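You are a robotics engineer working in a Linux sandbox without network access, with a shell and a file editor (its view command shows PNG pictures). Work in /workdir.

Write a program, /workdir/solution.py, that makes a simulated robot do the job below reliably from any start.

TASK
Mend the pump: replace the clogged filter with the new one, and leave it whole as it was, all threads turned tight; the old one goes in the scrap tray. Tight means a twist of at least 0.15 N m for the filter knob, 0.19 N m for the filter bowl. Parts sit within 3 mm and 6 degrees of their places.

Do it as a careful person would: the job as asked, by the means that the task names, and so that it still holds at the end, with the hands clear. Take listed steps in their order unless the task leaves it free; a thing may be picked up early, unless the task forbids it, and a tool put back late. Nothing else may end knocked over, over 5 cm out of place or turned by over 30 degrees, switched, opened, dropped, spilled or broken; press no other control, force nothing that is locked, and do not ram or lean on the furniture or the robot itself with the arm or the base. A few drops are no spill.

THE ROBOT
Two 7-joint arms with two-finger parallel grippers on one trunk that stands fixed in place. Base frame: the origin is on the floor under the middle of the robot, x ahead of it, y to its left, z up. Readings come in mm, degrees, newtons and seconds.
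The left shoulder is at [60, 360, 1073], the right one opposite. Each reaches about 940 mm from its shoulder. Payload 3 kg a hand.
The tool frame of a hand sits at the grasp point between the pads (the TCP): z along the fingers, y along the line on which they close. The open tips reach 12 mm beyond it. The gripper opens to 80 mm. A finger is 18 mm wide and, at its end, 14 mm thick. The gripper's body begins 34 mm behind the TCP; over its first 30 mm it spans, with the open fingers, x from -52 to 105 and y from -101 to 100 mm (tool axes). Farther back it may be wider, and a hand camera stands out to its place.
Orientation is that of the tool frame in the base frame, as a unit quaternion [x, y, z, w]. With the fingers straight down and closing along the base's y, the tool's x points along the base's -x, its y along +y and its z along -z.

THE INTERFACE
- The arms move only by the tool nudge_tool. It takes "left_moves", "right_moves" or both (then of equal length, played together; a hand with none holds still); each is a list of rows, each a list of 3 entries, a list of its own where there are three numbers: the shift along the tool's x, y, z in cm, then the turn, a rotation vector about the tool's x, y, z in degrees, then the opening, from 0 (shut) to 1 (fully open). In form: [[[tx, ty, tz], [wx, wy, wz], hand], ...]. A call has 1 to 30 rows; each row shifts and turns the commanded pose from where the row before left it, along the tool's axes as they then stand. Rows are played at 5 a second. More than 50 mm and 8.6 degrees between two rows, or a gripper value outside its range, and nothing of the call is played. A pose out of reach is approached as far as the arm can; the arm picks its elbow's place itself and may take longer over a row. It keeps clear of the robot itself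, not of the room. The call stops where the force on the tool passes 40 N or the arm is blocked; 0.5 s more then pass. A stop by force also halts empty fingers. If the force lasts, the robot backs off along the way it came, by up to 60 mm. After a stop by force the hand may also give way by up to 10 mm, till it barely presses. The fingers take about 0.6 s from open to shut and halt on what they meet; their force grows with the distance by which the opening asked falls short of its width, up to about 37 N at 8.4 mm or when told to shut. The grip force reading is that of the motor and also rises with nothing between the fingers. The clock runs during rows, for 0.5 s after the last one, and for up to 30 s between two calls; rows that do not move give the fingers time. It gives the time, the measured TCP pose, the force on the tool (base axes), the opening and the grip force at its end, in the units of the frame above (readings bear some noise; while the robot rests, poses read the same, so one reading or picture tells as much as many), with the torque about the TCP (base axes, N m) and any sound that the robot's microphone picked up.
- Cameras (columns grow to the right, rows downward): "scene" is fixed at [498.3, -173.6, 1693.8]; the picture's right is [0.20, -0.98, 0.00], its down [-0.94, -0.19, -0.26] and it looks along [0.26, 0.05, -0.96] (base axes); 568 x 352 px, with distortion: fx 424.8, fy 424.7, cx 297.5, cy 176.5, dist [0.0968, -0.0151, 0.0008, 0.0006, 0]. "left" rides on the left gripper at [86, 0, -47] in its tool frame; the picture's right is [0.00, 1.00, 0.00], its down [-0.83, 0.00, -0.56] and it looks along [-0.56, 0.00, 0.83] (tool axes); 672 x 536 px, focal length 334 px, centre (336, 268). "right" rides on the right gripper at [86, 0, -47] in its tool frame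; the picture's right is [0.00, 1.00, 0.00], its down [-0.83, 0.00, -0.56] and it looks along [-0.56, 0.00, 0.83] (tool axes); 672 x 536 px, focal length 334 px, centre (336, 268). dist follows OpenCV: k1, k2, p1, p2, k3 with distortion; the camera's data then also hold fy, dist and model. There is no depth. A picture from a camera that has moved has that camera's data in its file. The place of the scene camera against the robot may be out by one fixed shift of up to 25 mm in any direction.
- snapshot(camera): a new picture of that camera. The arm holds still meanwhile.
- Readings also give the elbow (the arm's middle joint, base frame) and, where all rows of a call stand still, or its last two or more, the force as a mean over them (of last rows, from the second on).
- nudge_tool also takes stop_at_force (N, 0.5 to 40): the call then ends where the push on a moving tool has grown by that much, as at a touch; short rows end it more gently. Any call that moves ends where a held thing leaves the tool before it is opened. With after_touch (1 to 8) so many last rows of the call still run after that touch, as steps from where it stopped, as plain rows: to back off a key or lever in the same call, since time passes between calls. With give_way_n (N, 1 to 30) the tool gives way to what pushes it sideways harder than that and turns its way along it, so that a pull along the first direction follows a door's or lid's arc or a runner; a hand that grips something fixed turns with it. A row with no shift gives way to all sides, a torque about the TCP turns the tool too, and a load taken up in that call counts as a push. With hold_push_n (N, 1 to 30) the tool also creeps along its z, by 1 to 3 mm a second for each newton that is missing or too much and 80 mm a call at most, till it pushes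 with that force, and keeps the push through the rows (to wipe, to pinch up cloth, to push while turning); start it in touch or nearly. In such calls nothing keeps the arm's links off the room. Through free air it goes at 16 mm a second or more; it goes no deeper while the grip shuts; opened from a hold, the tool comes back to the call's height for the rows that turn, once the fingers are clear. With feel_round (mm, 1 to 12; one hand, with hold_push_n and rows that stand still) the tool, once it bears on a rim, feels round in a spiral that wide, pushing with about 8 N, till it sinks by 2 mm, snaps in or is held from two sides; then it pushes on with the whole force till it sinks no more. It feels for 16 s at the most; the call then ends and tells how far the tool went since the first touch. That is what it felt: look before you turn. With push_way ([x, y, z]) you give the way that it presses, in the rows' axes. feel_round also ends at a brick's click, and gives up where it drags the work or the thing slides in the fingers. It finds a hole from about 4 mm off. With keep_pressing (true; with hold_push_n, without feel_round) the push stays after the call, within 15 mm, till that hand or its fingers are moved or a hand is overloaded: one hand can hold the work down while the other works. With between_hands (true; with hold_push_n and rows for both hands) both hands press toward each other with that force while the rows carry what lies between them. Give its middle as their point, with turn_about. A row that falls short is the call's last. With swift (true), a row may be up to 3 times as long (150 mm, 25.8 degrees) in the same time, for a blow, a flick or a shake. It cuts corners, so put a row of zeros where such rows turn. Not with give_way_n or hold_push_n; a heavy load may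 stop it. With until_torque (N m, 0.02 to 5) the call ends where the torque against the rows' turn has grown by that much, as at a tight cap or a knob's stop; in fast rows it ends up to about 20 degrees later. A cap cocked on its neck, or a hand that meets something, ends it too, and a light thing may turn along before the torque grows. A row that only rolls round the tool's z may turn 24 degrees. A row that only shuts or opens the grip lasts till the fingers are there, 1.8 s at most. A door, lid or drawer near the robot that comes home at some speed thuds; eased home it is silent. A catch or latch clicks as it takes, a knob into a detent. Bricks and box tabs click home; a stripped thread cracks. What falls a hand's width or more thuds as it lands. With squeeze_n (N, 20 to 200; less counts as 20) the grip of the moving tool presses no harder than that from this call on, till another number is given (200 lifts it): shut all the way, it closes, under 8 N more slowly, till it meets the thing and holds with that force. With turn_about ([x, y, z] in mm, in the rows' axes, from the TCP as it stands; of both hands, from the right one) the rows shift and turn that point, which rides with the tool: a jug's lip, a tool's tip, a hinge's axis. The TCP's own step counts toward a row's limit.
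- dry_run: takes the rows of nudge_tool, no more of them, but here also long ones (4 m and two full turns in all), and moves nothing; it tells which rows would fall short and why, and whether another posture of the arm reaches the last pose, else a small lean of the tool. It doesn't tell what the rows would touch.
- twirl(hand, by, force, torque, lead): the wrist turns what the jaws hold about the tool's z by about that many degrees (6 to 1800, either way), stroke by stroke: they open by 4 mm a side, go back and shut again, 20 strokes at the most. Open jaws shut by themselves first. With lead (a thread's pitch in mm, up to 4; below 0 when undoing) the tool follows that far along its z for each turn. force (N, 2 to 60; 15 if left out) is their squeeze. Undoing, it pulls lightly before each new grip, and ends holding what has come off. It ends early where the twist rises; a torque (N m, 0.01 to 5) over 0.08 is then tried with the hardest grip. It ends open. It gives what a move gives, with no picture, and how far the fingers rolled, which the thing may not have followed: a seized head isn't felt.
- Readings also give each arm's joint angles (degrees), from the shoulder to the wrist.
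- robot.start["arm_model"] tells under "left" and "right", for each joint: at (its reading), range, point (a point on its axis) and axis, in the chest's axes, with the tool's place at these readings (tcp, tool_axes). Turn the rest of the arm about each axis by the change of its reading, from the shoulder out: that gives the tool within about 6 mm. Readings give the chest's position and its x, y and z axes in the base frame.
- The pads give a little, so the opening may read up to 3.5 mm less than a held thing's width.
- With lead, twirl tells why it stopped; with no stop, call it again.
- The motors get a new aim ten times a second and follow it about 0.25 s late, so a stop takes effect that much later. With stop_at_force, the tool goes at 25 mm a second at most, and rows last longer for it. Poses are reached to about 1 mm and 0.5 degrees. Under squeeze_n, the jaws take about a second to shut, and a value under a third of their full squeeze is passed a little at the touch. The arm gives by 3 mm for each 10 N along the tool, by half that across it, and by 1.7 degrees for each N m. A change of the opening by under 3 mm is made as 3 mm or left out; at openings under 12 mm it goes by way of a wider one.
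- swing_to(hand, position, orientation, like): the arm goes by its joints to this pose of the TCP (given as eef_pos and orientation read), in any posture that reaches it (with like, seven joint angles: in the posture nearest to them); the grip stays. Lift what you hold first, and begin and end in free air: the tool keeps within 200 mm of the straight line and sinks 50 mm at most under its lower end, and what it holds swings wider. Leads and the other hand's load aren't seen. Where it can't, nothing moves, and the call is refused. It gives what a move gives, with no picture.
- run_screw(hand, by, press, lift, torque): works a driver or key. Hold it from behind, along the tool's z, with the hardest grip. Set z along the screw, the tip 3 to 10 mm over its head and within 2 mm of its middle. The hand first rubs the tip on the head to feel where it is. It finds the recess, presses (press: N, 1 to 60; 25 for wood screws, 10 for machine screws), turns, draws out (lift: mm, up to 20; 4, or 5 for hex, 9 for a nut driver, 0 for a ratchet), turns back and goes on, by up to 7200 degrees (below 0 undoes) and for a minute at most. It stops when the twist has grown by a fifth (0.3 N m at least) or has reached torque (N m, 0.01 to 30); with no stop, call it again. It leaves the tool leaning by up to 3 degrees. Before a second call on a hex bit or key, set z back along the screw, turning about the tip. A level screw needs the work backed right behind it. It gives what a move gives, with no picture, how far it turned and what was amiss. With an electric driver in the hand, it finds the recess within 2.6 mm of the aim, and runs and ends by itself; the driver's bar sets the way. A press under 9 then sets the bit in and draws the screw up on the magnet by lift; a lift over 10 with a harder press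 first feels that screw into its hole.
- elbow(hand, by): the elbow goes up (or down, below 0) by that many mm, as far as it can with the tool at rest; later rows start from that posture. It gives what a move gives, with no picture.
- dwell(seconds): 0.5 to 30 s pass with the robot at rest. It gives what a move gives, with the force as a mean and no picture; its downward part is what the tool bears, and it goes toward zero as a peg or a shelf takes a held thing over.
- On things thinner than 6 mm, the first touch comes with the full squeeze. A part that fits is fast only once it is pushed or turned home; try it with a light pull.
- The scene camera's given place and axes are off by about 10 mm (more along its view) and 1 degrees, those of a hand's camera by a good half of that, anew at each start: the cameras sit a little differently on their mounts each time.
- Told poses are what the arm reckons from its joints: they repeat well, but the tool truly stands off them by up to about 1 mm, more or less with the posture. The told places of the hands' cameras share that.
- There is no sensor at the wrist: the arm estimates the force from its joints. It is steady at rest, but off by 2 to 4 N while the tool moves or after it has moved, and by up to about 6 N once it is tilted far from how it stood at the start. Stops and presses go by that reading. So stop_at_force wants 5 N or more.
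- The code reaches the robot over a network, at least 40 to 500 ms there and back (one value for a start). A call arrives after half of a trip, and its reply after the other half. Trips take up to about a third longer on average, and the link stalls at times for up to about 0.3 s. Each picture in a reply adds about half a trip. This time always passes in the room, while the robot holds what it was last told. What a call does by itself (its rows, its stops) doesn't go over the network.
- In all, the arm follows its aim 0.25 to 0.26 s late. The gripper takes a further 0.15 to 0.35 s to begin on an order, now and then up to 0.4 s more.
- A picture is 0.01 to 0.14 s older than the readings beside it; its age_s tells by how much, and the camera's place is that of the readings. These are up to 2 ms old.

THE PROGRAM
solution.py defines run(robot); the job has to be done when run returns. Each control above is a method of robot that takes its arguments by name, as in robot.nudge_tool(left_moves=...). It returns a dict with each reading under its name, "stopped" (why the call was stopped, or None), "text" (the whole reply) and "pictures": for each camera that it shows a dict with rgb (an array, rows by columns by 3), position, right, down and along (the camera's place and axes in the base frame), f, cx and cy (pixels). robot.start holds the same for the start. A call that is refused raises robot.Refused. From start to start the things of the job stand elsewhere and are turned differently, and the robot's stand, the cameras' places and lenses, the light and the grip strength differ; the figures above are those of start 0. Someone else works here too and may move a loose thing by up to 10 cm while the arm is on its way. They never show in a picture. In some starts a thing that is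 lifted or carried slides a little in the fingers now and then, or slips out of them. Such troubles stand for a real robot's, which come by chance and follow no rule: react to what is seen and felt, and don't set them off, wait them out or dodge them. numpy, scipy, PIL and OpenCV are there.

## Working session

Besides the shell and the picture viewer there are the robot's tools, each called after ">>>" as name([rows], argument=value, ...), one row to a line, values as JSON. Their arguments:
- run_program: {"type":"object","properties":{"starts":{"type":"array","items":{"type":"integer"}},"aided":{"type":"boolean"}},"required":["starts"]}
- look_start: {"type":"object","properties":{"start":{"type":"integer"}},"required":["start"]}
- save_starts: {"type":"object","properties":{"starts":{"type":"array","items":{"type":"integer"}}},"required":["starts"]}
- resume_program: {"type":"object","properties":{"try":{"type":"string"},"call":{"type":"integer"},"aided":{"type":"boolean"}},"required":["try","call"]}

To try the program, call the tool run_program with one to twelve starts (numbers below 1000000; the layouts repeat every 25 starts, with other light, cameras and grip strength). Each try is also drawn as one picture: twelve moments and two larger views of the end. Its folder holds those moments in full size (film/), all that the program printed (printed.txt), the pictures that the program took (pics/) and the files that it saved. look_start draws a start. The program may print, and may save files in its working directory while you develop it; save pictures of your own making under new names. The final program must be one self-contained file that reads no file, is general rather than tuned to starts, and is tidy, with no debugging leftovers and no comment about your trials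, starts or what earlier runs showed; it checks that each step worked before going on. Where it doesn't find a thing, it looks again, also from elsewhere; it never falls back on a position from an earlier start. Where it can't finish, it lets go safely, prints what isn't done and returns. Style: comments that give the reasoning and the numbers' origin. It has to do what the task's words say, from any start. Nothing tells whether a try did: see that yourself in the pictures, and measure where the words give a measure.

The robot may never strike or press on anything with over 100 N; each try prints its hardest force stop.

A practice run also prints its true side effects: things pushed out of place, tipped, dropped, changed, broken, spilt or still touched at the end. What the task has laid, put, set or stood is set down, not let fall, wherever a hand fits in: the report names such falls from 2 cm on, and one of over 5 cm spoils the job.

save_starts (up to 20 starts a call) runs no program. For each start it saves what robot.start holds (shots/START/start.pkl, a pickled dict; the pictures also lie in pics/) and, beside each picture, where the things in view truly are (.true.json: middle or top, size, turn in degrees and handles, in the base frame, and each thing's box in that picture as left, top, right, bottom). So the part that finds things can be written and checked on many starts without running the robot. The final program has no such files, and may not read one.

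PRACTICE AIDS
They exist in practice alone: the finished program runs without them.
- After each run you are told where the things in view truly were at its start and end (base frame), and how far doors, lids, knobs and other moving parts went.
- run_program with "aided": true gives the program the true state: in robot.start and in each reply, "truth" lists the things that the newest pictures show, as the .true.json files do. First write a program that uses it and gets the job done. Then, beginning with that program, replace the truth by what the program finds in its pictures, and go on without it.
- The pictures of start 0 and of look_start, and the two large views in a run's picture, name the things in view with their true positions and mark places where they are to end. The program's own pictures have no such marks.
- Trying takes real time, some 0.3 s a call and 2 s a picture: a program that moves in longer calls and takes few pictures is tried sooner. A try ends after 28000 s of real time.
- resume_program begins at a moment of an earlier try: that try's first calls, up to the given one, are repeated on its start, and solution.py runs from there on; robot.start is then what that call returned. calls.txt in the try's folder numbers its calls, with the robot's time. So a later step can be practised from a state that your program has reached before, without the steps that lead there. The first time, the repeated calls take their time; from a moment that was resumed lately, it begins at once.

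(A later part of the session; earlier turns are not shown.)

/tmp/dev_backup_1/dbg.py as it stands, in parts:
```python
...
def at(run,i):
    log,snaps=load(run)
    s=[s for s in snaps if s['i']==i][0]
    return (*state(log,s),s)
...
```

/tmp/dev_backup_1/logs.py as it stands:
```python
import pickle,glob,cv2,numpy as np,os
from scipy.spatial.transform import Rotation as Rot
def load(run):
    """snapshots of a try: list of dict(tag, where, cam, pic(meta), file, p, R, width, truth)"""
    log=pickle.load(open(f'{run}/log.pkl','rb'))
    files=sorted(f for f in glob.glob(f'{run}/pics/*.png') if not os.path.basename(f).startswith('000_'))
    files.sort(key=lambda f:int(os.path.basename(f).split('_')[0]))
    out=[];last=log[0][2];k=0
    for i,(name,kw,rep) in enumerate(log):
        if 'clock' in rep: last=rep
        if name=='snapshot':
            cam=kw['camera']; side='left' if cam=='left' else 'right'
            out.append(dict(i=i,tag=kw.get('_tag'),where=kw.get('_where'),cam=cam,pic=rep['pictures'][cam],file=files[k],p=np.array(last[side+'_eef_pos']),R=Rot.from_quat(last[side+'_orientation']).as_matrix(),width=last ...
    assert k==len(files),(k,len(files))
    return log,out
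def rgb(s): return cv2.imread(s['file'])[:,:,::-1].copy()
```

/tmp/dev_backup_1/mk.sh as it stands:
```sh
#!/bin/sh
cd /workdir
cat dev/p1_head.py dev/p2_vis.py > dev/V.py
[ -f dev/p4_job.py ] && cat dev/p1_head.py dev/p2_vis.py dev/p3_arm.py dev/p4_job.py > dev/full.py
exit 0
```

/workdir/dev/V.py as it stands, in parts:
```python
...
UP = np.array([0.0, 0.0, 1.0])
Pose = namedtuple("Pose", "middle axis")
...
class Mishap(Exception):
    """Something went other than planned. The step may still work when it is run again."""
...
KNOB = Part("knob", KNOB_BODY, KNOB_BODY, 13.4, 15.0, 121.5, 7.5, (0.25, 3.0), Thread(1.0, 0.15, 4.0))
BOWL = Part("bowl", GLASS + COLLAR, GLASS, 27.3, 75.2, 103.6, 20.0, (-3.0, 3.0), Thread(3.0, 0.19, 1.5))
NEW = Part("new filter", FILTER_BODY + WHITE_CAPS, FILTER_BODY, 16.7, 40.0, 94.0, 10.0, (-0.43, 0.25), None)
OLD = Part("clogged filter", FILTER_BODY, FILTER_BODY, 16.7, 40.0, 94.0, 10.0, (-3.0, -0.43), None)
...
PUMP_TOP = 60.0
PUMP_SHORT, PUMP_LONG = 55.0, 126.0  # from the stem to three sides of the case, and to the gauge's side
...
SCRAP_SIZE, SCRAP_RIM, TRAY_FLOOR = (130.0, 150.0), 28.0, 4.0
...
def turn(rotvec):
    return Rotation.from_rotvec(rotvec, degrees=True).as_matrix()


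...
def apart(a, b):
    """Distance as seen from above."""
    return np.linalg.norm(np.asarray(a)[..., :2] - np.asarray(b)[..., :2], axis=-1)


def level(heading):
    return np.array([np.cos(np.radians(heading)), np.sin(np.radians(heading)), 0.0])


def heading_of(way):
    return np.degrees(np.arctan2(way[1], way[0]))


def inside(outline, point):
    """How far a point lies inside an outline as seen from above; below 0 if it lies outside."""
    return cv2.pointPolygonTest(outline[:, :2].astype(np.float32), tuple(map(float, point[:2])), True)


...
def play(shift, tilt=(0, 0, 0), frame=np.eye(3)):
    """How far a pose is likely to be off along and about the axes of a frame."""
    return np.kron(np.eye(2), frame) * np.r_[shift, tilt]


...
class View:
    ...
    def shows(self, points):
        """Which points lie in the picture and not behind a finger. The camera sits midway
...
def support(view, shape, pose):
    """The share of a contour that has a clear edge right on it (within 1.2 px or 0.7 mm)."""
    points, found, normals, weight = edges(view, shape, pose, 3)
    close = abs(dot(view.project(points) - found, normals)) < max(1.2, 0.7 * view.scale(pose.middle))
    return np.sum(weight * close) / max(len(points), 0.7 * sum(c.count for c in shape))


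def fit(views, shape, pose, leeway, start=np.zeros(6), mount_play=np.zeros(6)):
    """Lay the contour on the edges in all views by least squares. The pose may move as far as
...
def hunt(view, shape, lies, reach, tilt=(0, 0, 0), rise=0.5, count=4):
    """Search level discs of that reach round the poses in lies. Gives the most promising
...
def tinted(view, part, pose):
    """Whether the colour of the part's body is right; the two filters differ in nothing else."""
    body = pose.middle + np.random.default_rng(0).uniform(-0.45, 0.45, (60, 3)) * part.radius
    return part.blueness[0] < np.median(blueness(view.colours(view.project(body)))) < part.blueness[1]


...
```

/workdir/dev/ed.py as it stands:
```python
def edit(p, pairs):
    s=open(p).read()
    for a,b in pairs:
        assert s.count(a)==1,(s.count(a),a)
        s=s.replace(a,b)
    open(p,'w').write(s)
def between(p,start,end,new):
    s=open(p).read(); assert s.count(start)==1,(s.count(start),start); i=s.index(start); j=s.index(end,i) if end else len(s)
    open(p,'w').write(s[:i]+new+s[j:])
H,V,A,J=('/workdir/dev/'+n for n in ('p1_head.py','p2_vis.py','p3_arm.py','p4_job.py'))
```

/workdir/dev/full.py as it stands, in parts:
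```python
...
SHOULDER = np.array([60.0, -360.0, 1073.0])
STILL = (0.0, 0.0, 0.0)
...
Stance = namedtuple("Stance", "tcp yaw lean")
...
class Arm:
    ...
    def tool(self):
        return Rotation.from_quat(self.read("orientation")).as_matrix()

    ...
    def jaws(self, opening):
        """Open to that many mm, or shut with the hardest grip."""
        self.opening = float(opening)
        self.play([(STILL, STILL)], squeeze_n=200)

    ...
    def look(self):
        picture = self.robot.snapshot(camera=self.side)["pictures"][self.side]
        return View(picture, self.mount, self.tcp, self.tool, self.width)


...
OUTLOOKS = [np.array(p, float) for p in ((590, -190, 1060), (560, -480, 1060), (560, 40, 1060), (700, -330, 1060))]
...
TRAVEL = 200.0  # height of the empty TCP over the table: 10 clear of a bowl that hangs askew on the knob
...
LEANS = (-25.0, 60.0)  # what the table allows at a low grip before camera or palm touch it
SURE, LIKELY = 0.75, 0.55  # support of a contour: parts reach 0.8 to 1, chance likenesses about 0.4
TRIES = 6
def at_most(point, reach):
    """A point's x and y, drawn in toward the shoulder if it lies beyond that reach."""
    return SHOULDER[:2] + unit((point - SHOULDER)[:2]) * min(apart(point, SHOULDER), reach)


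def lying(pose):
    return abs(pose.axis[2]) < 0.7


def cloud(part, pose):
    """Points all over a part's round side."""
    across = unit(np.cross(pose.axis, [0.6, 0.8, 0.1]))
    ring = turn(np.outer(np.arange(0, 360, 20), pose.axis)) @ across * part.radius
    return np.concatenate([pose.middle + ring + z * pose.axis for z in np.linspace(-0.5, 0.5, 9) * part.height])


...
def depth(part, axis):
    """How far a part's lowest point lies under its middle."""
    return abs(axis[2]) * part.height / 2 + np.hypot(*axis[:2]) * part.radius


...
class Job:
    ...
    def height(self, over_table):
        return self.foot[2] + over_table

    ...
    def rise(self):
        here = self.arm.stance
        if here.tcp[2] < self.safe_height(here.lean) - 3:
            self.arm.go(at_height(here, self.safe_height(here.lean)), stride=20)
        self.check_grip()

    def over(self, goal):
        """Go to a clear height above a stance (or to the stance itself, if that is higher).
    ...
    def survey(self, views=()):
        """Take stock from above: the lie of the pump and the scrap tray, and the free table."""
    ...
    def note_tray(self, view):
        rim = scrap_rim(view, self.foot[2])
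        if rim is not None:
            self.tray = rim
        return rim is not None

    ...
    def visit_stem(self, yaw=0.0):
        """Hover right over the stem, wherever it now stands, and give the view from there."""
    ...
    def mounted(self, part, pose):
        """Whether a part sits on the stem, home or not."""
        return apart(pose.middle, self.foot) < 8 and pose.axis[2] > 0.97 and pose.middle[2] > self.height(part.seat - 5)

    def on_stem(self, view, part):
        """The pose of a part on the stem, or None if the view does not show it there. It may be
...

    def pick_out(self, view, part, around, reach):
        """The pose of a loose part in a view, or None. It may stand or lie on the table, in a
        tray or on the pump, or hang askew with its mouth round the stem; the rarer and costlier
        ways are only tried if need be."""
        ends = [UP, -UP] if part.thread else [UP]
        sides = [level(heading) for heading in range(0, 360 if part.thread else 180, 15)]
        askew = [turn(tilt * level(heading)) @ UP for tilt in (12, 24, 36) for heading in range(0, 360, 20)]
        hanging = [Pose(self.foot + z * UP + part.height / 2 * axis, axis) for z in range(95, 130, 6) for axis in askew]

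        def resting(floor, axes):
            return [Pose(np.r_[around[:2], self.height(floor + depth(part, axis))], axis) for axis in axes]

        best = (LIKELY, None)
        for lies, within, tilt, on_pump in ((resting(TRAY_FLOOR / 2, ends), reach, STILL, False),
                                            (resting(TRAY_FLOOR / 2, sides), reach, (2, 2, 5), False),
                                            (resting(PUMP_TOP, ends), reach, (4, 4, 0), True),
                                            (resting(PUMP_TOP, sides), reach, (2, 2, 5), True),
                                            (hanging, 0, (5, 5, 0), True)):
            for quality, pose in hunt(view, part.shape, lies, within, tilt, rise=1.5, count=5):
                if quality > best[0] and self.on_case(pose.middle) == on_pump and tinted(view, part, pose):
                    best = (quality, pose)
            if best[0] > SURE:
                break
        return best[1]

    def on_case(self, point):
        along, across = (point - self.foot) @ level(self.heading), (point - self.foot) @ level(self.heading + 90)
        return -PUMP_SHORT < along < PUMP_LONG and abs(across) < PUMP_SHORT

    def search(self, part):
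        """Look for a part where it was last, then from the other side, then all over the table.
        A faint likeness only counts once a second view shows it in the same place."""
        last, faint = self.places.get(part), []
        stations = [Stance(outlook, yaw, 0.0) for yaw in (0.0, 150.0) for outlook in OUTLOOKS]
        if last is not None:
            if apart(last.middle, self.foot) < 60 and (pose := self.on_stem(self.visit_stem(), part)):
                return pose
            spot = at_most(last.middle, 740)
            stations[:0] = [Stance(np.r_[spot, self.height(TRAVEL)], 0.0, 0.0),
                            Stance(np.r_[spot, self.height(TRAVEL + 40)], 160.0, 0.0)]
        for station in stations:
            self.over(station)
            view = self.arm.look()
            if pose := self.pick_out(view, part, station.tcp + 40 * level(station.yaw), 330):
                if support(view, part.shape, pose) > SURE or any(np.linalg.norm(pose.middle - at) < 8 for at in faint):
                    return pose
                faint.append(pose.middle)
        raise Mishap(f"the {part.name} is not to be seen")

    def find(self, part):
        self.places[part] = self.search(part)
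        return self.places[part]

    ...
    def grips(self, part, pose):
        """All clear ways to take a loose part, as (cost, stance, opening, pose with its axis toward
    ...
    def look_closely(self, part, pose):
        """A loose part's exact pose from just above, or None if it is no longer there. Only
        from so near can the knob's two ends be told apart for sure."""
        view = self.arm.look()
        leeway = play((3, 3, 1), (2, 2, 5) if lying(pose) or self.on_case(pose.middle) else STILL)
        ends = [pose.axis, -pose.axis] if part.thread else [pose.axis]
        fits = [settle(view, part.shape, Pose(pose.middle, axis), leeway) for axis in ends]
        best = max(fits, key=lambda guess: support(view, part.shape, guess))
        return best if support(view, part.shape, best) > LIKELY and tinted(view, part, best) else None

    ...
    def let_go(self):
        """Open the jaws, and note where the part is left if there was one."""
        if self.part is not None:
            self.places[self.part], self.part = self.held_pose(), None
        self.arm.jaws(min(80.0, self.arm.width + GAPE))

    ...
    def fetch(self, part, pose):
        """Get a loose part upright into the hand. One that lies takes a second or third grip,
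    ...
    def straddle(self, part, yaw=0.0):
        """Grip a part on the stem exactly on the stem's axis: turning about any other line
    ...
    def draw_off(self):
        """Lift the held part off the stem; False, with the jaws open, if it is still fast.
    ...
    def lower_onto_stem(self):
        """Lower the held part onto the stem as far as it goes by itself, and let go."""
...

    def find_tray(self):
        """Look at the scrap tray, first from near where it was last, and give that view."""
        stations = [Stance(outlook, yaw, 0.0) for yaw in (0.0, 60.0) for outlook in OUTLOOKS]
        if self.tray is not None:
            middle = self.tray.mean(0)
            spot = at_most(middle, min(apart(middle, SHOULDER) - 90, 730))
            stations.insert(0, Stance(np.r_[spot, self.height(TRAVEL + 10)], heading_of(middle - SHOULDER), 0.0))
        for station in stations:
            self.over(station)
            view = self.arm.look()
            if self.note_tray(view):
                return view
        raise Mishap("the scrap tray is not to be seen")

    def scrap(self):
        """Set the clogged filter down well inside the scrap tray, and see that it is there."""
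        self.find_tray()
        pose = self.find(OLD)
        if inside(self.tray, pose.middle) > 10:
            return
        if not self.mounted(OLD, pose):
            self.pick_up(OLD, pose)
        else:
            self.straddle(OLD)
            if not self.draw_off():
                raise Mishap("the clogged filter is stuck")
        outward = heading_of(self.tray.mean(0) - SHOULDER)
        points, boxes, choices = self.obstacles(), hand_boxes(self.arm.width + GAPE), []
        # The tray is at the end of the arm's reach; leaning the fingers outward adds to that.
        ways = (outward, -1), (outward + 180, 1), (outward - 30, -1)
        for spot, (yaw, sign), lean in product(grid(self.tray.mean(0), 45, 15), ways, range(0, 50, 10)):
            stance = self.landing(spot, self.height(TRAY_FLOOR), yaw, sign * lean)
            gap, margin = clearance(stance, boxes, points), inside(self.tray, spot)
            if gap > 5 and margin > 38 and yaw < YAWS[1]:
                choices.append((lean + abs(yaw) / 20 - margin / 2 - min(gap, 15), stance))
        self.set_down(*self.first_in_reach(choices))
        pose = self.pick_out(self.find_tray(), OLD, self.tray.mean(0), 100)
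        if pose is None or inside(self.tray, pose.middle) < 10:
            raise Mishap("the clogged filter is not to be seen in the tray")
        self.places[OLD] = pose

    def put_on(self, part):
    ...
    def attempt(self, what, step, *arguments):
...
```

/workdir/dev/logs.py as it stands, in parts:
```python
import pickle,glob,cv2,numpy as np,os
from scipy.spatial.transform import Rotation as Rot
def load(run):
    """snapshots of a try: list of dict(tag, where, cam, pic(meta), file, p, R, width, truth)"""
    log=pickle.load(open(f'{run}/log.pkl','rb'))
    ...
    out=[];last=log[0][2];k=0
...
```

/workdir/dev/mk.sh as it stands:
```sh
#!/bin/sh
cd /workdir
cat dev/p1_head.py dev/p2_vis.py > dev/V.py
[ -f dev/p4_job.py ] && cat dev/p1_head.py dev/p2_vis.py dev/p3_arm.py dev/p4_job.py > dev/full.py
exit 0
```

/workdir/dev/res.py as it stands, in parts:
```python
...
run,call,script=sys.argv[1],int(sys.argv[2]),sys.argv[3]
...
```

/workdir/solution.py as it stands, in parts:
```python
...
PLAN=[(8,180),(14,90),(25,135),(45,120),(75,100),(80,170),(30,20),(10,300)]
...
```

View /tmp/m.png

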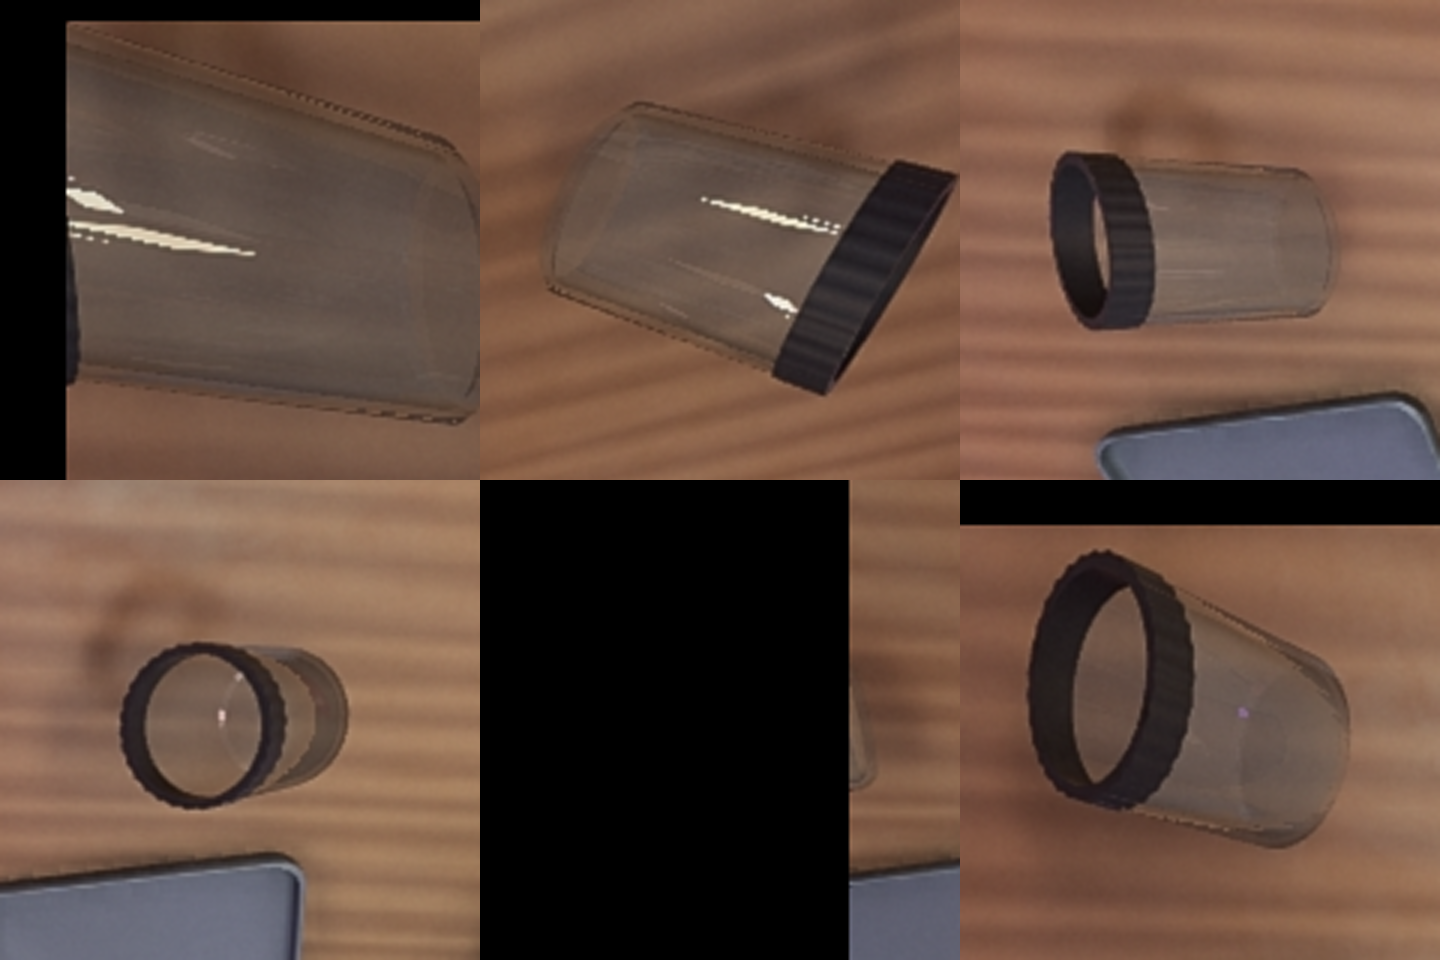

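```bash
cd /workdir; cat > /tmp/e.py <<'EOF'
from ed import *
between(J,"    def pick_out(self, view, part, around, reach):","    def on_case",'''    def searches(self, part, around, reach):
        """Where and how a loose part can come to rest, the rarer and costlier ways last: standing,
        lying or leaning, on the table (trays included) or on the pump, or hanging with its mouth
        round the stem. Gives poses, the reach round them, their play in tilt, and whether on the pump."""
        ends = [UP, -UP] if part.thread else [UP]
        sides = [level(heading) for heading in range(0, 360 if part.thread else 180, 15)]
        leaning = [sign * axis for axis in tipped(22, 45, 67) for sign in (1, -1)[:len(ends)]]
        floors = ((np.r_[around[:2], self.height(TRAY_FLOOR / 2)], reach, False),
                  (self.foot + (PUMP_LONG - PUMP_SHORT) / 2 * level(self.heading) + PUMP_TOP * UP, 105, True))
        for axes, tilt in ((ends, STILL), (sides, (2, 2, 5)), (leaning, (6, 6, 6))):
            for floor, within, on_pump in floors:
                yield [Pose(floor + depth(part, axis) * UP, axis) for axis in axes], within, tilt, on_pump
        mouths = product(range(95, 130, 6), tipped(12, 24, 36))  # from half way up the filter to the knob's top
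        yield [Pose(self.foot + z * UP + part.height / 2 * axis, axis) for z, axis in mouths], 0, (5, 5, 0), True

    def pick_out(self, view, part, around, reach):
        """The pose of a loose part in a view, or None."""
        best = (LIKELY, None)
        for lies, within, tilt, on_pump in self.searches(part, around, reach):
            for quality, pose in hunt(view, part.shape, lies, within, tilt, rise=1.5, count=5):
                if quality > best[0] and self.on_case(pose.middle) == on_pump and tinted(view, part, pose):
                    best = (quality, pose)
            if best[0] > SURE:
                break
        return best[1]

''')
edit(J,[('''def cloud(part, pose):''','''def tipped(*tilts):
    """Axes that are that many degrees off the vertical, all the way round."""
    return [turn(tilt * level(heading)) @ UP for tilt in tilts for heading in range(0, 360, 20)]


def cloud(part, pose):'''),
('''        leeway = play((3, 3, 1), (2, 2, 5) if lying(pose) or self.on_case(pose.middle) else STILL)
''','''        leeway = play((3, 3, 1), STILL if abs(pose.axis[2]) > 0.999 else (2, 2, 5))
''')])
EOF
dev/py /tmp/e.py; dev/mk.sh; cat > /tmp/t.py <<'EOF'
from dbg import *
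import time
for R,ii in (('/workdir/runs/044_start22',(303,305,307,309,312,314,316)),('/workdir/runs/043_start22',(30,32,34,36,46,48))):
  for i in ii:
    job,view,snap=at(R,i)
    part=BOWL
    t=time.time()
    p=job.pick_out(view,part,view.tcp,330)
    print(i,round(time.time()-t,1),p and (round(support(view,part.shape,p),2),(p.middle).round(),p.axis.round(2)))
    if p and i==305:
        for g in sorted(job.grips(part,p),key=lambda g:g[0])[:4]: print('    ',round(g[0]),g[1],g[2])
t=time.time(); p=job.pick_out(view,KNOB,view.tcp,330); print(time.time()-t,p and (support(view,KNOB.shape,p),p))
t=time.time(); p=job.pick_out(view,NEW,view.tcp,330); print(time.time()-t,p and (support(view,NEW.shape,p),p))
EOF
dev/py /tmp/t.py
```

```text
303 14.1 None
305 15.6 None
307 15.0 (np.float64(0.65), array([730.,  58., 787.]), array([0.66, 0.31, 0.68]))
309 10.1 (np.float64(0.98), array([ 633., -376.,  789.]), array([ 0.3 ,  0.64, -0.71]))
312 14.9 (np.float64(0.7), array([754., 131., 788.]), array([-0.66, -0.33, -0.68]))
314 13.2 (np.float64(0.94), array([ 636., -374.,  787.]), array([ 0.29,  0.64, -0.71]))
316 14.4 (np.float64(0.56), array([710.,  81., 789.]), array([-0.06, -0.69,  0.72]))
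30 13.1 (np.float64(0.7), array([ 750., -155.,  846.]), array([-0.65, -0.04,  0.76]))
32 12.3 (np.float64(0.63), array([ 734., -154.,  870.]), array([-0.53,  0.01,  0.85]))
34 9.9 (np.float64(0.76), array([791.,  53., 789.]), array([-0.35,  0.67,  0.66]))
36 12.5 (np.float64(0.78), array([ 736., -171.,  873.]), array([-0.33, -0.49,  0.81]))
46 13.4 (np.float64(0.71), array([ 750., -151.,  849.]), array([-0.56,  0.14,  0.82]))
48 13.4 (np.float64(0.71), array([805.,  60., 787.]), array([-0.35,  0.73,  0.59]))
23.909647703170776 None
12.664733409881592 (np.float64(0.75), Pose(middle=array([799.67, -85.92, 824.54]), axis=array([ 0.1 , -0.45,  0.89])))
```

```bash
cd /workdir; cat > /tmp/t.py <<'EOF'
from dbg import *
import time
for R,ii,true in (('/workdir/runs/044_start22',(303,305,307,309,312,314,316),(636,-373,783)),('/workdir/runs/043_start22',(32,34,36,84),(737,-170,872))):
  views=[]
  for i in ii:
    job,view,snap=at(R,i); views.append(view)
    for v in views: v.mount=view.mount
    if len(views)<2: continue
    for part in (BOWL,):
      for k,(lies,within,tilt,on_pump) in enumerate(job.searches(part,view.tcp,330)):
        for q,pose in hunt(view,part.shape,lies,within,tilt,rise=1.5,count=5):
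            if q>0.5 and job.on_case(pose.middle)==on_pump:
                p=fit(views,part.shape,pose,play((3,3,3),(4,4,4)))
                print(i,k,'TRUE' if np.linalg.norm(p.middle-true)<6 else '    ',round(q,2),p.middle.round(),[float(round(support(v,part.shape,p),2)) for v in views if v.shows(p.middle)])
EOF
dev/py /tmp/t.py
```

```text
305 2      0.52 [ 469. -149.  765.] [0.52]
305 3      0.54 [ 771. -167.  829.] [0.1, 0.52]
307 3      0.61 [ 698. -164.  826.] [0.25, 0.09, 0.51]
307 3      0.54 [ 694. -169.  827.] [0.24, 0.08, 0.52]
307 4      0.65 [732.  59. 784.] [0.09, 0.65]
307 4      0.64 [715.  83. 788.] [0.05, 0.63]
307 4      0.55 [740.  36. 788.] [0.1, 0.51]
307 5      0.58 [ 686. -169.  843.] [0.16, 0.01, 0.51]
307 5      0.57 [ 726. -175.  836.] [0.27, 0.12, 0.62]
309 0      0.56 [ 456. -467.  776.] [0.28, 0.31]
309 2      0.5 [ 658. -377.  768.] [0.16, 0.08, 0.28, 0.51]
309 3      0.59 [ 726. -145.  829.] [0.15, 0.09, 0.14, 0.56]
309 4 TRUE 0.98 [ 636. -374.  783.] [0.31, 0.74, 0.81, 0.98]
309 4      0.66 [ 639. -389.  786.] [0.01, 0.03, 0.11, 0.69]
309 4      0.53 [ 633. -391.  785.] [0.12, 0.03, 0.13, 0.71]
309 4      0.52 [ 651. -378.  782.] [0.06, 0.13, 0.2, 0.48]
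309 5      0.55 [ 745. -156.  838.] [0.13, 0.11, 0.13, 0.61]
309 5      0.55 [ 739. -165.  848.] [0.1, 0.14, 0.16, 0.54]
309 5      0.52 [ 707. -174.  844.] [0.3, 0.08, 0.15, 0.52]
312 0      0.55 [454.  54. 774.] [0.3, 0.14]
312 0      0.55 [456.  37. 776.] [0.24, 0.12]
312 2      0.5 [728.  68. 767.] [0.23, 0.18, 0.47]
312 3      0.59 [ 757. -156.  826.] [0.18, 0.04, 0.34, 0.28, 0.41]
312 3      0.51 [ 753. -163.  827.] [0.09, 0.14, 0.25, 0.26, 0.5]
312 4      0.7 [756. 131. 786.] [0.04, 0.72]
312 4      0.67 [775.  88. 788.] [0.04, 0.66]
312 4      0.61 [781.  85. 780.] [0.2, 0.59]
312 5      0.57 [ 732. -158.  847.] [0.08, 0.1, 0.09, 0.13, 0.54]
312 5      0.52 [ 712. -161.  846.] [0.09, 0.06, 0.07, 0.19, 0.52]
314 4 TRUE 0.94 [ 636. -374.  782.] [0.28, 0.73, 0.81, 0.98, 0.94]
314 4      0.65 [ 620. -421.  789.] [0.13, 0.07, 0.1, 0.72]
314 4 TRUE 0.53 [ 638. -375.  784.] [0.05, 0.08, 0.17, 0.2, 0.5]
316 2      0.52 [ 361. -129.  773.] [0.0, 0.54]
316 4      0.56 [711.  82. 787.] [0.06, 0.32, 0.18, 0.38]
316 4      0.55 [ 460. -157.  780.] [0.17, 0.09, 0.55]
316 4      0.51 [718.  84. 785.] [0.08, 0.22, 0.12, 0.5]
34 2      0.53 [ 459. -107.  772.] [0.57]
34 4      0.76 [792.  53. 790.] [0.08, 0.76]
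34 4      0.71 [799.  58. 786.] [0.14, 0.72]
34 4      0.6 [747.  54. 788.] [0.11, 0.61]
34 4      0.56 [756.  35. 790.] [0.15, 0.55]
34 5      0.62 [ 744. -154.  849.] [0.09, 0.64]
34 6      0.64 [ 772. -168.  882.] [0.17, 0.62]
34 6 TRUE 0.52 [ 738. -171.  872.] [0.62, 0.52]
36 3      0.57 [ 758. -155.  825.] [0.26, 0.19, 0.6]
36 3      0.56 [ 694. -169.  826.] [0.06, 0.15, 0.59]
36 4      0.66 [716.  88. 786.] [0.08, 0.69]
36 4      0.66 [729.  60. 786.] [0.12, 0.64]
36 4      0.54 [741.  39. 785.] [0.05, 0.11, 0.55]
36 5      0.66 [ 741. -155.  839.] [0.24, 0.16, 0.63]
36 5      0.63 [ 749. -153.  842.] [0.28, 0.08, 0.66]
36 6 TRUE 0.78 [ 737. -171.  872.] [0.6, 0.51, 0.74]
36 6      0.5 [ 767. -153.  865.] [0.38, 0.26, 0.52]
84 0      0.59 [ 458. -491.  780.] [0.08]
84 0      0.5 [ 455. -469.  778.] []
84 5      0.69 [ 739. -165.  848.] [0.12, 0.13, 0.22, 0.59]
84 5      0.65 [ 746. -155.  838.] [0.09, 0.09, 0.2, 0.62]
84 5      0.58 [ 740. -163.  846.] [0.09, 0.1, 0.23, 0.6]
84 6 TRUE 0.71 [ 736. -170.  873.] [0.41, 0.32, 0.78, 0.65]
```

```bash
cd /workdir; cat > /tmp/e.py <<'EOF'
from ed import *
between(J,"    def searches(self, part, around, reach):","    def on_case",'''    def lies(self, part, around, rare):
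        """How a loose part can come to rest on the table (trays included) or on the pump: as a
        rule it stands or lies; rarely it leans, or hangs with its mouth round the stem.
        Gives poses, the reach to search round them, their play in tilt, and whether on the pump."""
        signs = (1, -1) if part.thread else (1,)  # a filter is the same at both ends
        standing, sideways = ([UP], STILL), ([level(heading) for heading in range(0, 180, 15)], (2, 2, 5))
        floors = ((np.r_[around[:2], self.height(TRAY_FLOOR / 2)], 330, False),
                  (self.foot + (PUMP_LONG - PUMP_SHORT) / 2 * level(self.heading) + PUMP_TOP * UP, 105, True))
        for axes, tilt in [(tipped(22, 45, 67), (6, 6, 6))] if rare else [standing, sideways]:
            for floor, reach, on_pump in floors:
                poses = [Pose(floor + depth(part, axis) * UP, sign * axis) for axis in axes for sign in signs]
                yield poses, reach, (4, 4, 0) if on_pump and tilt is STILL else tilt, on_pump
        if rare:
            mouths = product(range(95, 130, 6), tipped(12, 24, 36))  # from half way up the filter to the knob's top
            yield [Pose(self.foot + z * UP + part.height / 2 * axis, axis) for z, axis in mouths], 0, (5, 5, 0), True

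    def likenesses(self, view, part, rare):
        """What may be the part in a view, as (support, pose)."""
        for poses, reach, tilt, on_pump in self.lies(part, view.tcp - 40 * view.tool[:, 0], rare):
            for quality, pose in hunt(view, part.shape, poses, reach, tilt, rise=1.5, count=5):
                if quality > FAINT and self.on_case(pose.middle) == on_pump and tinted(view, part, pose):
                    yield quality, pose

    def pick_out(self, views, part):
        """The pose of a loose part in the last of these views, or None. One view will do for a
        clear sight of a usual pose. Anything fainter or rarer has to hold in a second view, too."""
        for rare in (False, True)[:len(views)]:
            best = (FAINT, None)
            for quality, pose in self.likenesses(views[-1], part, rare):
                if quality > SURE and not rare:
                    return pose
                if len(views) > 1:
                    pose = fit(views, part.shape, pose, play((3, 3, 3), (4, 4, 4)))
                    second = sorted(support(view, part.shape, pose) for view in views)[-2]
                    best = max(best, (second, pose), key=lambda guess: guess[0])
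            if best[1]:
                return best[1]
        return None

''')
between(J,"    def search(self, part):","    def find(self, part):",'''    def search(self, part):
        """Look for a part where it was last, then from the other side, then all over the table."""
        last, views = self.places.get(part), []
        stations = [Stance(outlook, yaw, 0.0) for yaw in (0.0, 150.0) for outlook in OUTLOOKS]
        if last is not None:
            if apart(last.middle, self.foot) < 60 and (pose := self.on_stem(self.visit_stem(), part)):
                return pose
            spot = at_most(last.middle, 740)
            stations[:0] = [Stance(np.r_[spot, self.height(TRAVEL)], 0.0, 0.0),
                            Stance(np.r_[spot, self.height(TRAVEL + 40)], 160.0, 0.0)]
        for station in stations:
            self.over(station)
            views.append(self.arm.look())
            if pose := self.pick_out(views, part):
                return pose
        raise Mishap(f"the {part.name} is not to be seen")

''')
between(J,"    def find_tray(self):","        if not self.mounted(OLD, pose):",'''    def find_tray(self):
        """Look at the scrap tray, first from near where it was last."""
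        stations = [Stance(outlook, yaw, 0.0) for yaw in (0.0, 60.0) for outlook in OUTLOOKS]
        if self.tray is not None:
            middle = self.tray.mean(0)
            spot = at_most(middle, min(apart(middle, SHOULDER) - 90, 730))
            stations.insert(0, Stance(np.r_[spot, self.height(TRAVEL + 10)], heading_of(middle - SHOULDER), 0.0))
        for station in stations:
            self.over(station)
            if self.note_tray(self.arm.look()):
                return
        raise Mishap("the scrap tray is not to be seen")

    def scrapped(self):
        self.find_tray()
        pose = self.find(OLD)
        return inside(self.tray, pose.middle) > 10

    def scrap(self):
        """Set the clogged filter down well inside the scrap tray, and see that it is there."""
        if self.scrapped():
            return
        pose = self.places[OLD]
''')
edit(J,[('''        pose = self.pick_out(self.find_tray(), OLD, self.tray.mean(0), 100)
        if pose is None or inside(self.tray, pose.middle) < 10:
            raise Mishap("the clogged filter is not to be seen in the tray")
        self.places[OLD] = pose
''','''        if not self.scrapped():
            raise Mishap("the clogged filter is not in the tray")
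'''),
('SURE, LIKELY = 0.75, 0.55  # support of a contour: parts reach 0.8 to 1, chance likenesses about 0.4',
'''# Support of a contour: a part in clear view has 0.8 to 1; a chance likeness up to 0.65, but
# under 0.4 in any other view.
SURE, LIKELY, FAINT = 0.75, 0.55, 0.48''')])
EOF
dev/py /tmp/e.py; dev/mk.sh; cat > /tmp/t.py <<'EOF'
from dbg import *
import time
for R,ii in (('/workdir/runs/044_start22',(303,305,307,309)),('/workdir/runs/043_start22',(32,34,36)),('/workdir/runs/043_start22',(46,48)),('/workdir/runs/043_start22',(69,71))):
  views=[]
  for i in ii:
    job,view,snap=at(R,i); views.append(view)
    part=BOWL
    t=time.time()
    p=job.pick_out(views,part)
    print(i,round(time.time()-t,1),p and (round(support(view,part.shape,p),2),(p.middle).round(),p.axis.round(2)))
    if p:
        for g in sorted(job.grips(part,p),key=lambda g:g[0])[:2]: print('    ',round(g[0]),g[1],g[2])
EOF
dev/py /tmp/t.py
```

```text
303 4.8 None
305 16.4 None
307 20.0 None
309 18.9 (np.float64(0.98), array([ 636., -374.,  782.]), array([ 0.29,  0.65, -0.7 ]))
     122 Stance(tcp=array([ 630.38, -386.93,  796.55]), yaw=70.0, lean=np.float64(30.0)) 72.6
     126 Stance(tcp=array([ 630.38, -386.93,  796.55]), yaw=70.0, lean=np.float64(37.5)) 72.6
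32 3.5 None
34 13.9 (np.float64(0.52), array([ 738., -171.,  872.]), array([-0.33, -0.5 ,  0.8 ]))
     12 Stance(tcp=array([ 730.91, -180.72,  888.44]), yaw=60.0, lean=np.float64(0.0)) 72.6
     15 Stance(tcp=array([ 730.91, -180.72,  888.44]), yaw=60.0, lean=np.float64(-7.5)) 72.6
36 18.0 (np.float64(0.74), array([ 737., -171.,  872.]), array([-0.33, -0.5 ,  0.8 ]))
     11 Stance(tcp=array([ 730.92, -180.66,  888.22]), yaw=60.0, lean=np.float64(0.0)) 72.6
     14 Stance(tcp=array([ 730.92, -180.66,  888.22]), yaw=60.0, lean=np.float64(-7.5)) 72.6
46 4.3 None
48 15.3 (np.float64(0.58), array([ 738., -171.,  872.]), array([-0.33, -0.5 ,  0.8 ]))
     12 Stance(tcp=array([ 730.95, -180.57,  888.29]), yaw=60.0, lean=np.float64(0.0)) 72.6
     15 Stance(tcp=array([ 730.95, -180.57,  888.29]), yaw=60.0, lean=np.float64(-7.5)) 72.6
69 4.2 None
71 16.1 (np.float64(0.6), array([ 736., -169.,  872.]), array([-0.34, -0.49,  0.8 ]))
     15 Stance(tcp=array([ 729.52, -179.04,  887.71]), yaw=50.0, lean=np.float64(0.0)) 72.6
     17 Stance(tcp=array([ 729.52, -179.04,  887.71]), yaw=60.0, lean=np.float64(0.0)) 72.6
```

```bash
cd /workdir; cat > /tmp/e.py <<'EOF'
from ed import *
edit(J,[("        return best if support(view, part.shape, best) > LIKELY and tinted","        return best if support(view, part.shape, best) > FAINT and tinted")])
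EOF
dev/py /tmp/e.py; sed -n '238,243p;264,270p' runs/043_start22/calls.txt | cut -c1-150; echo; sed -n '537,543p' runs/044_start22/calls.txt | cut -c1-150
cat > /tmp/x.py <<'EOF'
def body(job, robot):
    job.part = None
    job.survey()
    def place():
        pose = job.find(BOWL)
        if not job.mounted(BOWL, pose):
            job.fetch(BOWL, pose); job.lower_onto_stem()
    print(job.attempt("place", place)); job.rise()
EOF
python3 dev/res.py 043_start22 29 /tmp/x.py
```

```text
238 720.1 s nudge_tool
239 720.9 s nudge_tool
240 726.4 s nudge_tool
241 726.5 s snapshot
242 733.5 s nudge_tool
243 735.9 s nudge_tool
264 769.7 s nudge_tool
265 770.5 s nudge_tool
266 773.1 s dwell
267 773.3 s snapshot
268 774.1 s nudge_tool
269 774.2 s snapshot
270 775.4 s nudge_tool

537 1284.0 s nudge_tool
538 1286.6 s dwell
539 1287.8 s nudge_tool
540 1287.9 s snapshot
541 1288.8 s nudge_tool
542 1288.9 s snapshot
543 1300.6 s nudge_tool
built from go<over<visit_stem<sightings<find<place<body
```

>>> resume_program(try="043_start22", call=268, aided=true)

```text
start 22: the program ran to its end; ended at 869 s after 51 calls; force stops 0; side effects: none; picture: runs/045_start22/film.png
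truly, at the start (base frame, mm): vacuum therapy pump middle [764.0, -120.0, 802.0], turned -115.0 degrees; filter middle [776.0, -421.0, 764.0], turned -82.0 degrees; filter knob middle [749.0, -153.0, 861.0], turned -115.0 degrees; filter bowl middle [749.0, -153.0, 844.0], turned -115.0 degrees; clogged filter middle [749.0, -153.0, 834.0], turned -115.0 degrees; scrap top [776.0, 102.0, 744.0], turned -64.0 degrees; scrap tray middle [776.0, 102.0, 754.0], turned -64.0 degrees
truly, at the end (base frame, mm): vacuum therapy pump middle [763.0, -121.0, 802.0], turned -114.0 degrees; filter middle [749.0, -153.0, 834.0], turned -80.0 degrees; filter knob middle [748.0, -154.0, 861.0], turned 147.0 degrees; filter bowl middle [748.0, -154.0, 850.0], turned 98.0 degrees; clogged filter middle [746.0, 101.0, 764.0], turned -112.0 degrees; scrap top [776.0, 102.0, 744.0], turned -64.0 degrees; spares tray middle [826.0, -383.0, 746.0], turned -82.0 degrees; scrap tray middle [776.0, 102.0, 754.0], turned -64.0 degrees; leaflet middle [1077.0, -264.0, 873.0], turned -91.0 degrees
True
```

```bash
cd /workdir; cat > dev/x_drop3.py <<'EOF'
NAMES = {KNOB: "filter knob", NEW: "filter", BOWL: "filter bowl", OLD: "clogged filter"}
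def _where(job, robot, part):
    rep = robot.snapshot(camera="right"); T = {t["name"]: t for t in rep["truth"]}
    if NAMES[part] not in T:
        T.update({t["name"]: t for t in robot.snapshot(camera="scene")["truth"]})
    t = T.get(NAMES[part]); p = T.get("vacuum therapy pump")
    return (t and ((np.array(t["centre"]) - job.foot).round().tolist(), t["tilt"])), p and (p["centre"][:2], p["yaw"])
def body(job, robot):
    part = job.part or PART; a = job.arm
    if a.width > 70: job.part = None
    job.survey()
    def place():
        pose = job.find(part)
        if not job.mounted(part, pose):
            job.fetch(part, pose); job.lower_onto_stem()
    for off, way in PLAN:
        if job.part:
            job.over(Stance(job.foot + off * level(job.heading + way), 0.0, 0.0))
            a.jaws(80)
            a.opening = 80.0; job.let_go(); a.call("dwell", seconds=2); job.rise()
        print(f"drop {off}/{way}:", _where(job, robot, part)); t0 = a.reply["clock"]
        if not job.attempt("place", place):
            print("FAILED"); break
        job.rise(); print(f"   after {a.reply['clock'] - t0:.0f}s:", _where(job, robot, part))
        if not job.attempt("lift", job.unscrew if part.thread else lambda p: (job.straddle(p), job.draw_off()), part):
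            print("FAILED to lift"); break
TRIES = 4
EOF
(cat dev/x_drop3.py; echo 'PART=BOWL;PLAN=[(0,0),(30,20),(10,300),(50,170),(18,200),(60,10)]') > /tmp/x.py; python3 dev/res.py 044_start22 302 /tmp/x.py
```

```text
built from go<over<search<find<place<body
```

>>> resume_program(try="044_start22", call=541, aided=true)

```text
start 22: the program ran to its end; ended at 2245 s after 179 calls; force stops 0; side effects: none; picture: runs/046_start22/film.png
truly, at the start (base frame, mm): vacuum therapy pump middle [764.0, -120.0, 802.0], turned -115.0 degrees; filter middle [776.0, -421.0, 764.0], turned -82.0 degrees; filter knob middle [749.0, -153.0, 861.0], turned -115.0 degrees; filter bowl middle [749.0, -153.0, 844.0], turned -115.0 degrees; clogged filter middle [749.0, -153.0, 834.0], turned -115.0 degrees; scrap top [776.0, 102.0, 744.0], turned -64.0 degrees; scrap tray middle [776.0, 102.0, 754.0], turned -64.0 degrees
truly, at the end (base frame, mm): vacuum therapy pump middle [762.0, -121.0, 802.0], turned -115.0 degrees; filter middle [748.0, -154.0, 834.0], turned -80.0 degrees; filter knob middle [747.0, -154.0, 861.0], turned 146.0 degrees; filter bowl middle [906.0, 209.0, 768.0], turned -63.0 degrees; clogged filter middle [746.0, 101.0, 764.0], turned -112.0 degrees; scrap top [776.0, 102.0, 744.0], turned -64.0 degrees; spares tray middle [826.0, -383.0, 746.0], turned -82.0 degrees; leaflet middle [1077.0, -264.0, 873.0], turned -91.0 degrees
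drop 0/0: (([-112.0, -219.0, 42.0], 135), ([762.0, -121.0], -115.0))
   after 175s: (([-0.0, 0.0, 109.0], 0), ([762.0, -121.0], -115.0))
drop 30/20: (([167.0, 349.0, 27.0], 90), ([762.0, -121.0], -115.0))
Trying to place: the bowl is not to be seen.
Trying to place: the bowl is not to be seen.
Trying to place: the bowl is not to be seen.
Trying to place: the bowl is not to be seen.
FAILED
```

```bash
cd /workdir; (cat dev/x_drop3.py; echo 'PART=NEW;PLAN=[(3,90),(6,180),(10,170),(20,200),(35,170),(55,180),(25,10),(60,0),(70,175)]') > /tmp/x.py; python3 dev/res.py 023_start22 131 /tmp/x.py
```

```text
built from go<line_up<lower_onto_stem<put_on
```

>>> resume_program(try="023_start22", call=131, aided=true)

```text
start 22: the program ran to its end; ended at 1199 s after 400 calls; force stops 0; side effects: none; picture: runs/047_start22/film.png
truly, at the start (base frame, mm): vacuum therapy pump middle [764.0, -120.0, 802.0], turned -115.0 degrees; filter middle [776.0, -421.0, 764.0], turned -82.0 degrees; filter knob middle [749.0, -153.0, 861.0], turned -115.0 degrees; filter bowl middle [749.0, -153.0, 844.0], turned -115.0 degrees; clogged filter middle [749.0, -153.0, 834.0], turned -115.0 degrees; scrap top [776.0, 102.0, 744.0], turned -64.0 degrees; scrap tray middle [776.0, 102.0, 754.0], turned -64.0 degrees
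truly, at the end (base frame, mm): vacuum therapy pump middle [763.0, -120.0, 802.0], turned -115.0 degrees; filter middle [751.0, -559.0, 756.0], turned -90.0 degrees; filter knob middle [650.0, -480.0, 747.0], turned 168.0 degrees; filter bowl middle [629.0, -288.0, 777.0], turned 17.0 degrees; clogged filter middle [746.0, 101.0, 764.0], turned -112.0 degrees; scrap top [776.0, 102.0, 744.0], turned -64.0 degrees; ribbed pale wheel middle [800.0, -630.0, 750.0], turned 9.0 degrees; spares tray middle [826.0, -383.0, 746.0], turned -82.0 degrees; leaflet middle [1077.0, -264.0, 873.0], turned -91.0 degrees
drop 3/90: (([1.0, 1.0, 93.0], 0), ([763.0, -120.0], -115.0))
   after 1s: (([1.0, 1.0, 93.0], 0), ([763.0, -120.0], -115.0))
drop 6/180: (([-51.0, -154.0, 15.0], 90), ([763.0, -120.0], -115.0))
   after 71s: (([-1.0, 1.0, 93.0], 0), ([763.0, -120.0], -115.0))
drop 10/170: (([-44.0, -116.0, 15.0], 90), ([763.0, -120.0], -115.0))
   after 107s: (([-0.0, 2.0, 93.0], 180), ([763.0, -120.0], -115.0))
drop 20/200: (([12.0, -147.0, 15.0], 90), ([763.0, -120.0], -115.0))
   after 258s: (([-1.0, 1.0, 93.0], 0), ([763.0, -120.0], -115.0))
drop 35/170: (([-35.0, -120.0, 15.0], 90), ([763.0, -120.0], -115.0))
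Trying to place: the new filter does not keep still.
Trying to place: the new filter does not keep still.
Trying to place: the new filter does not keep still.
Trying to place: the new filter does not keep still.
FAILED
```

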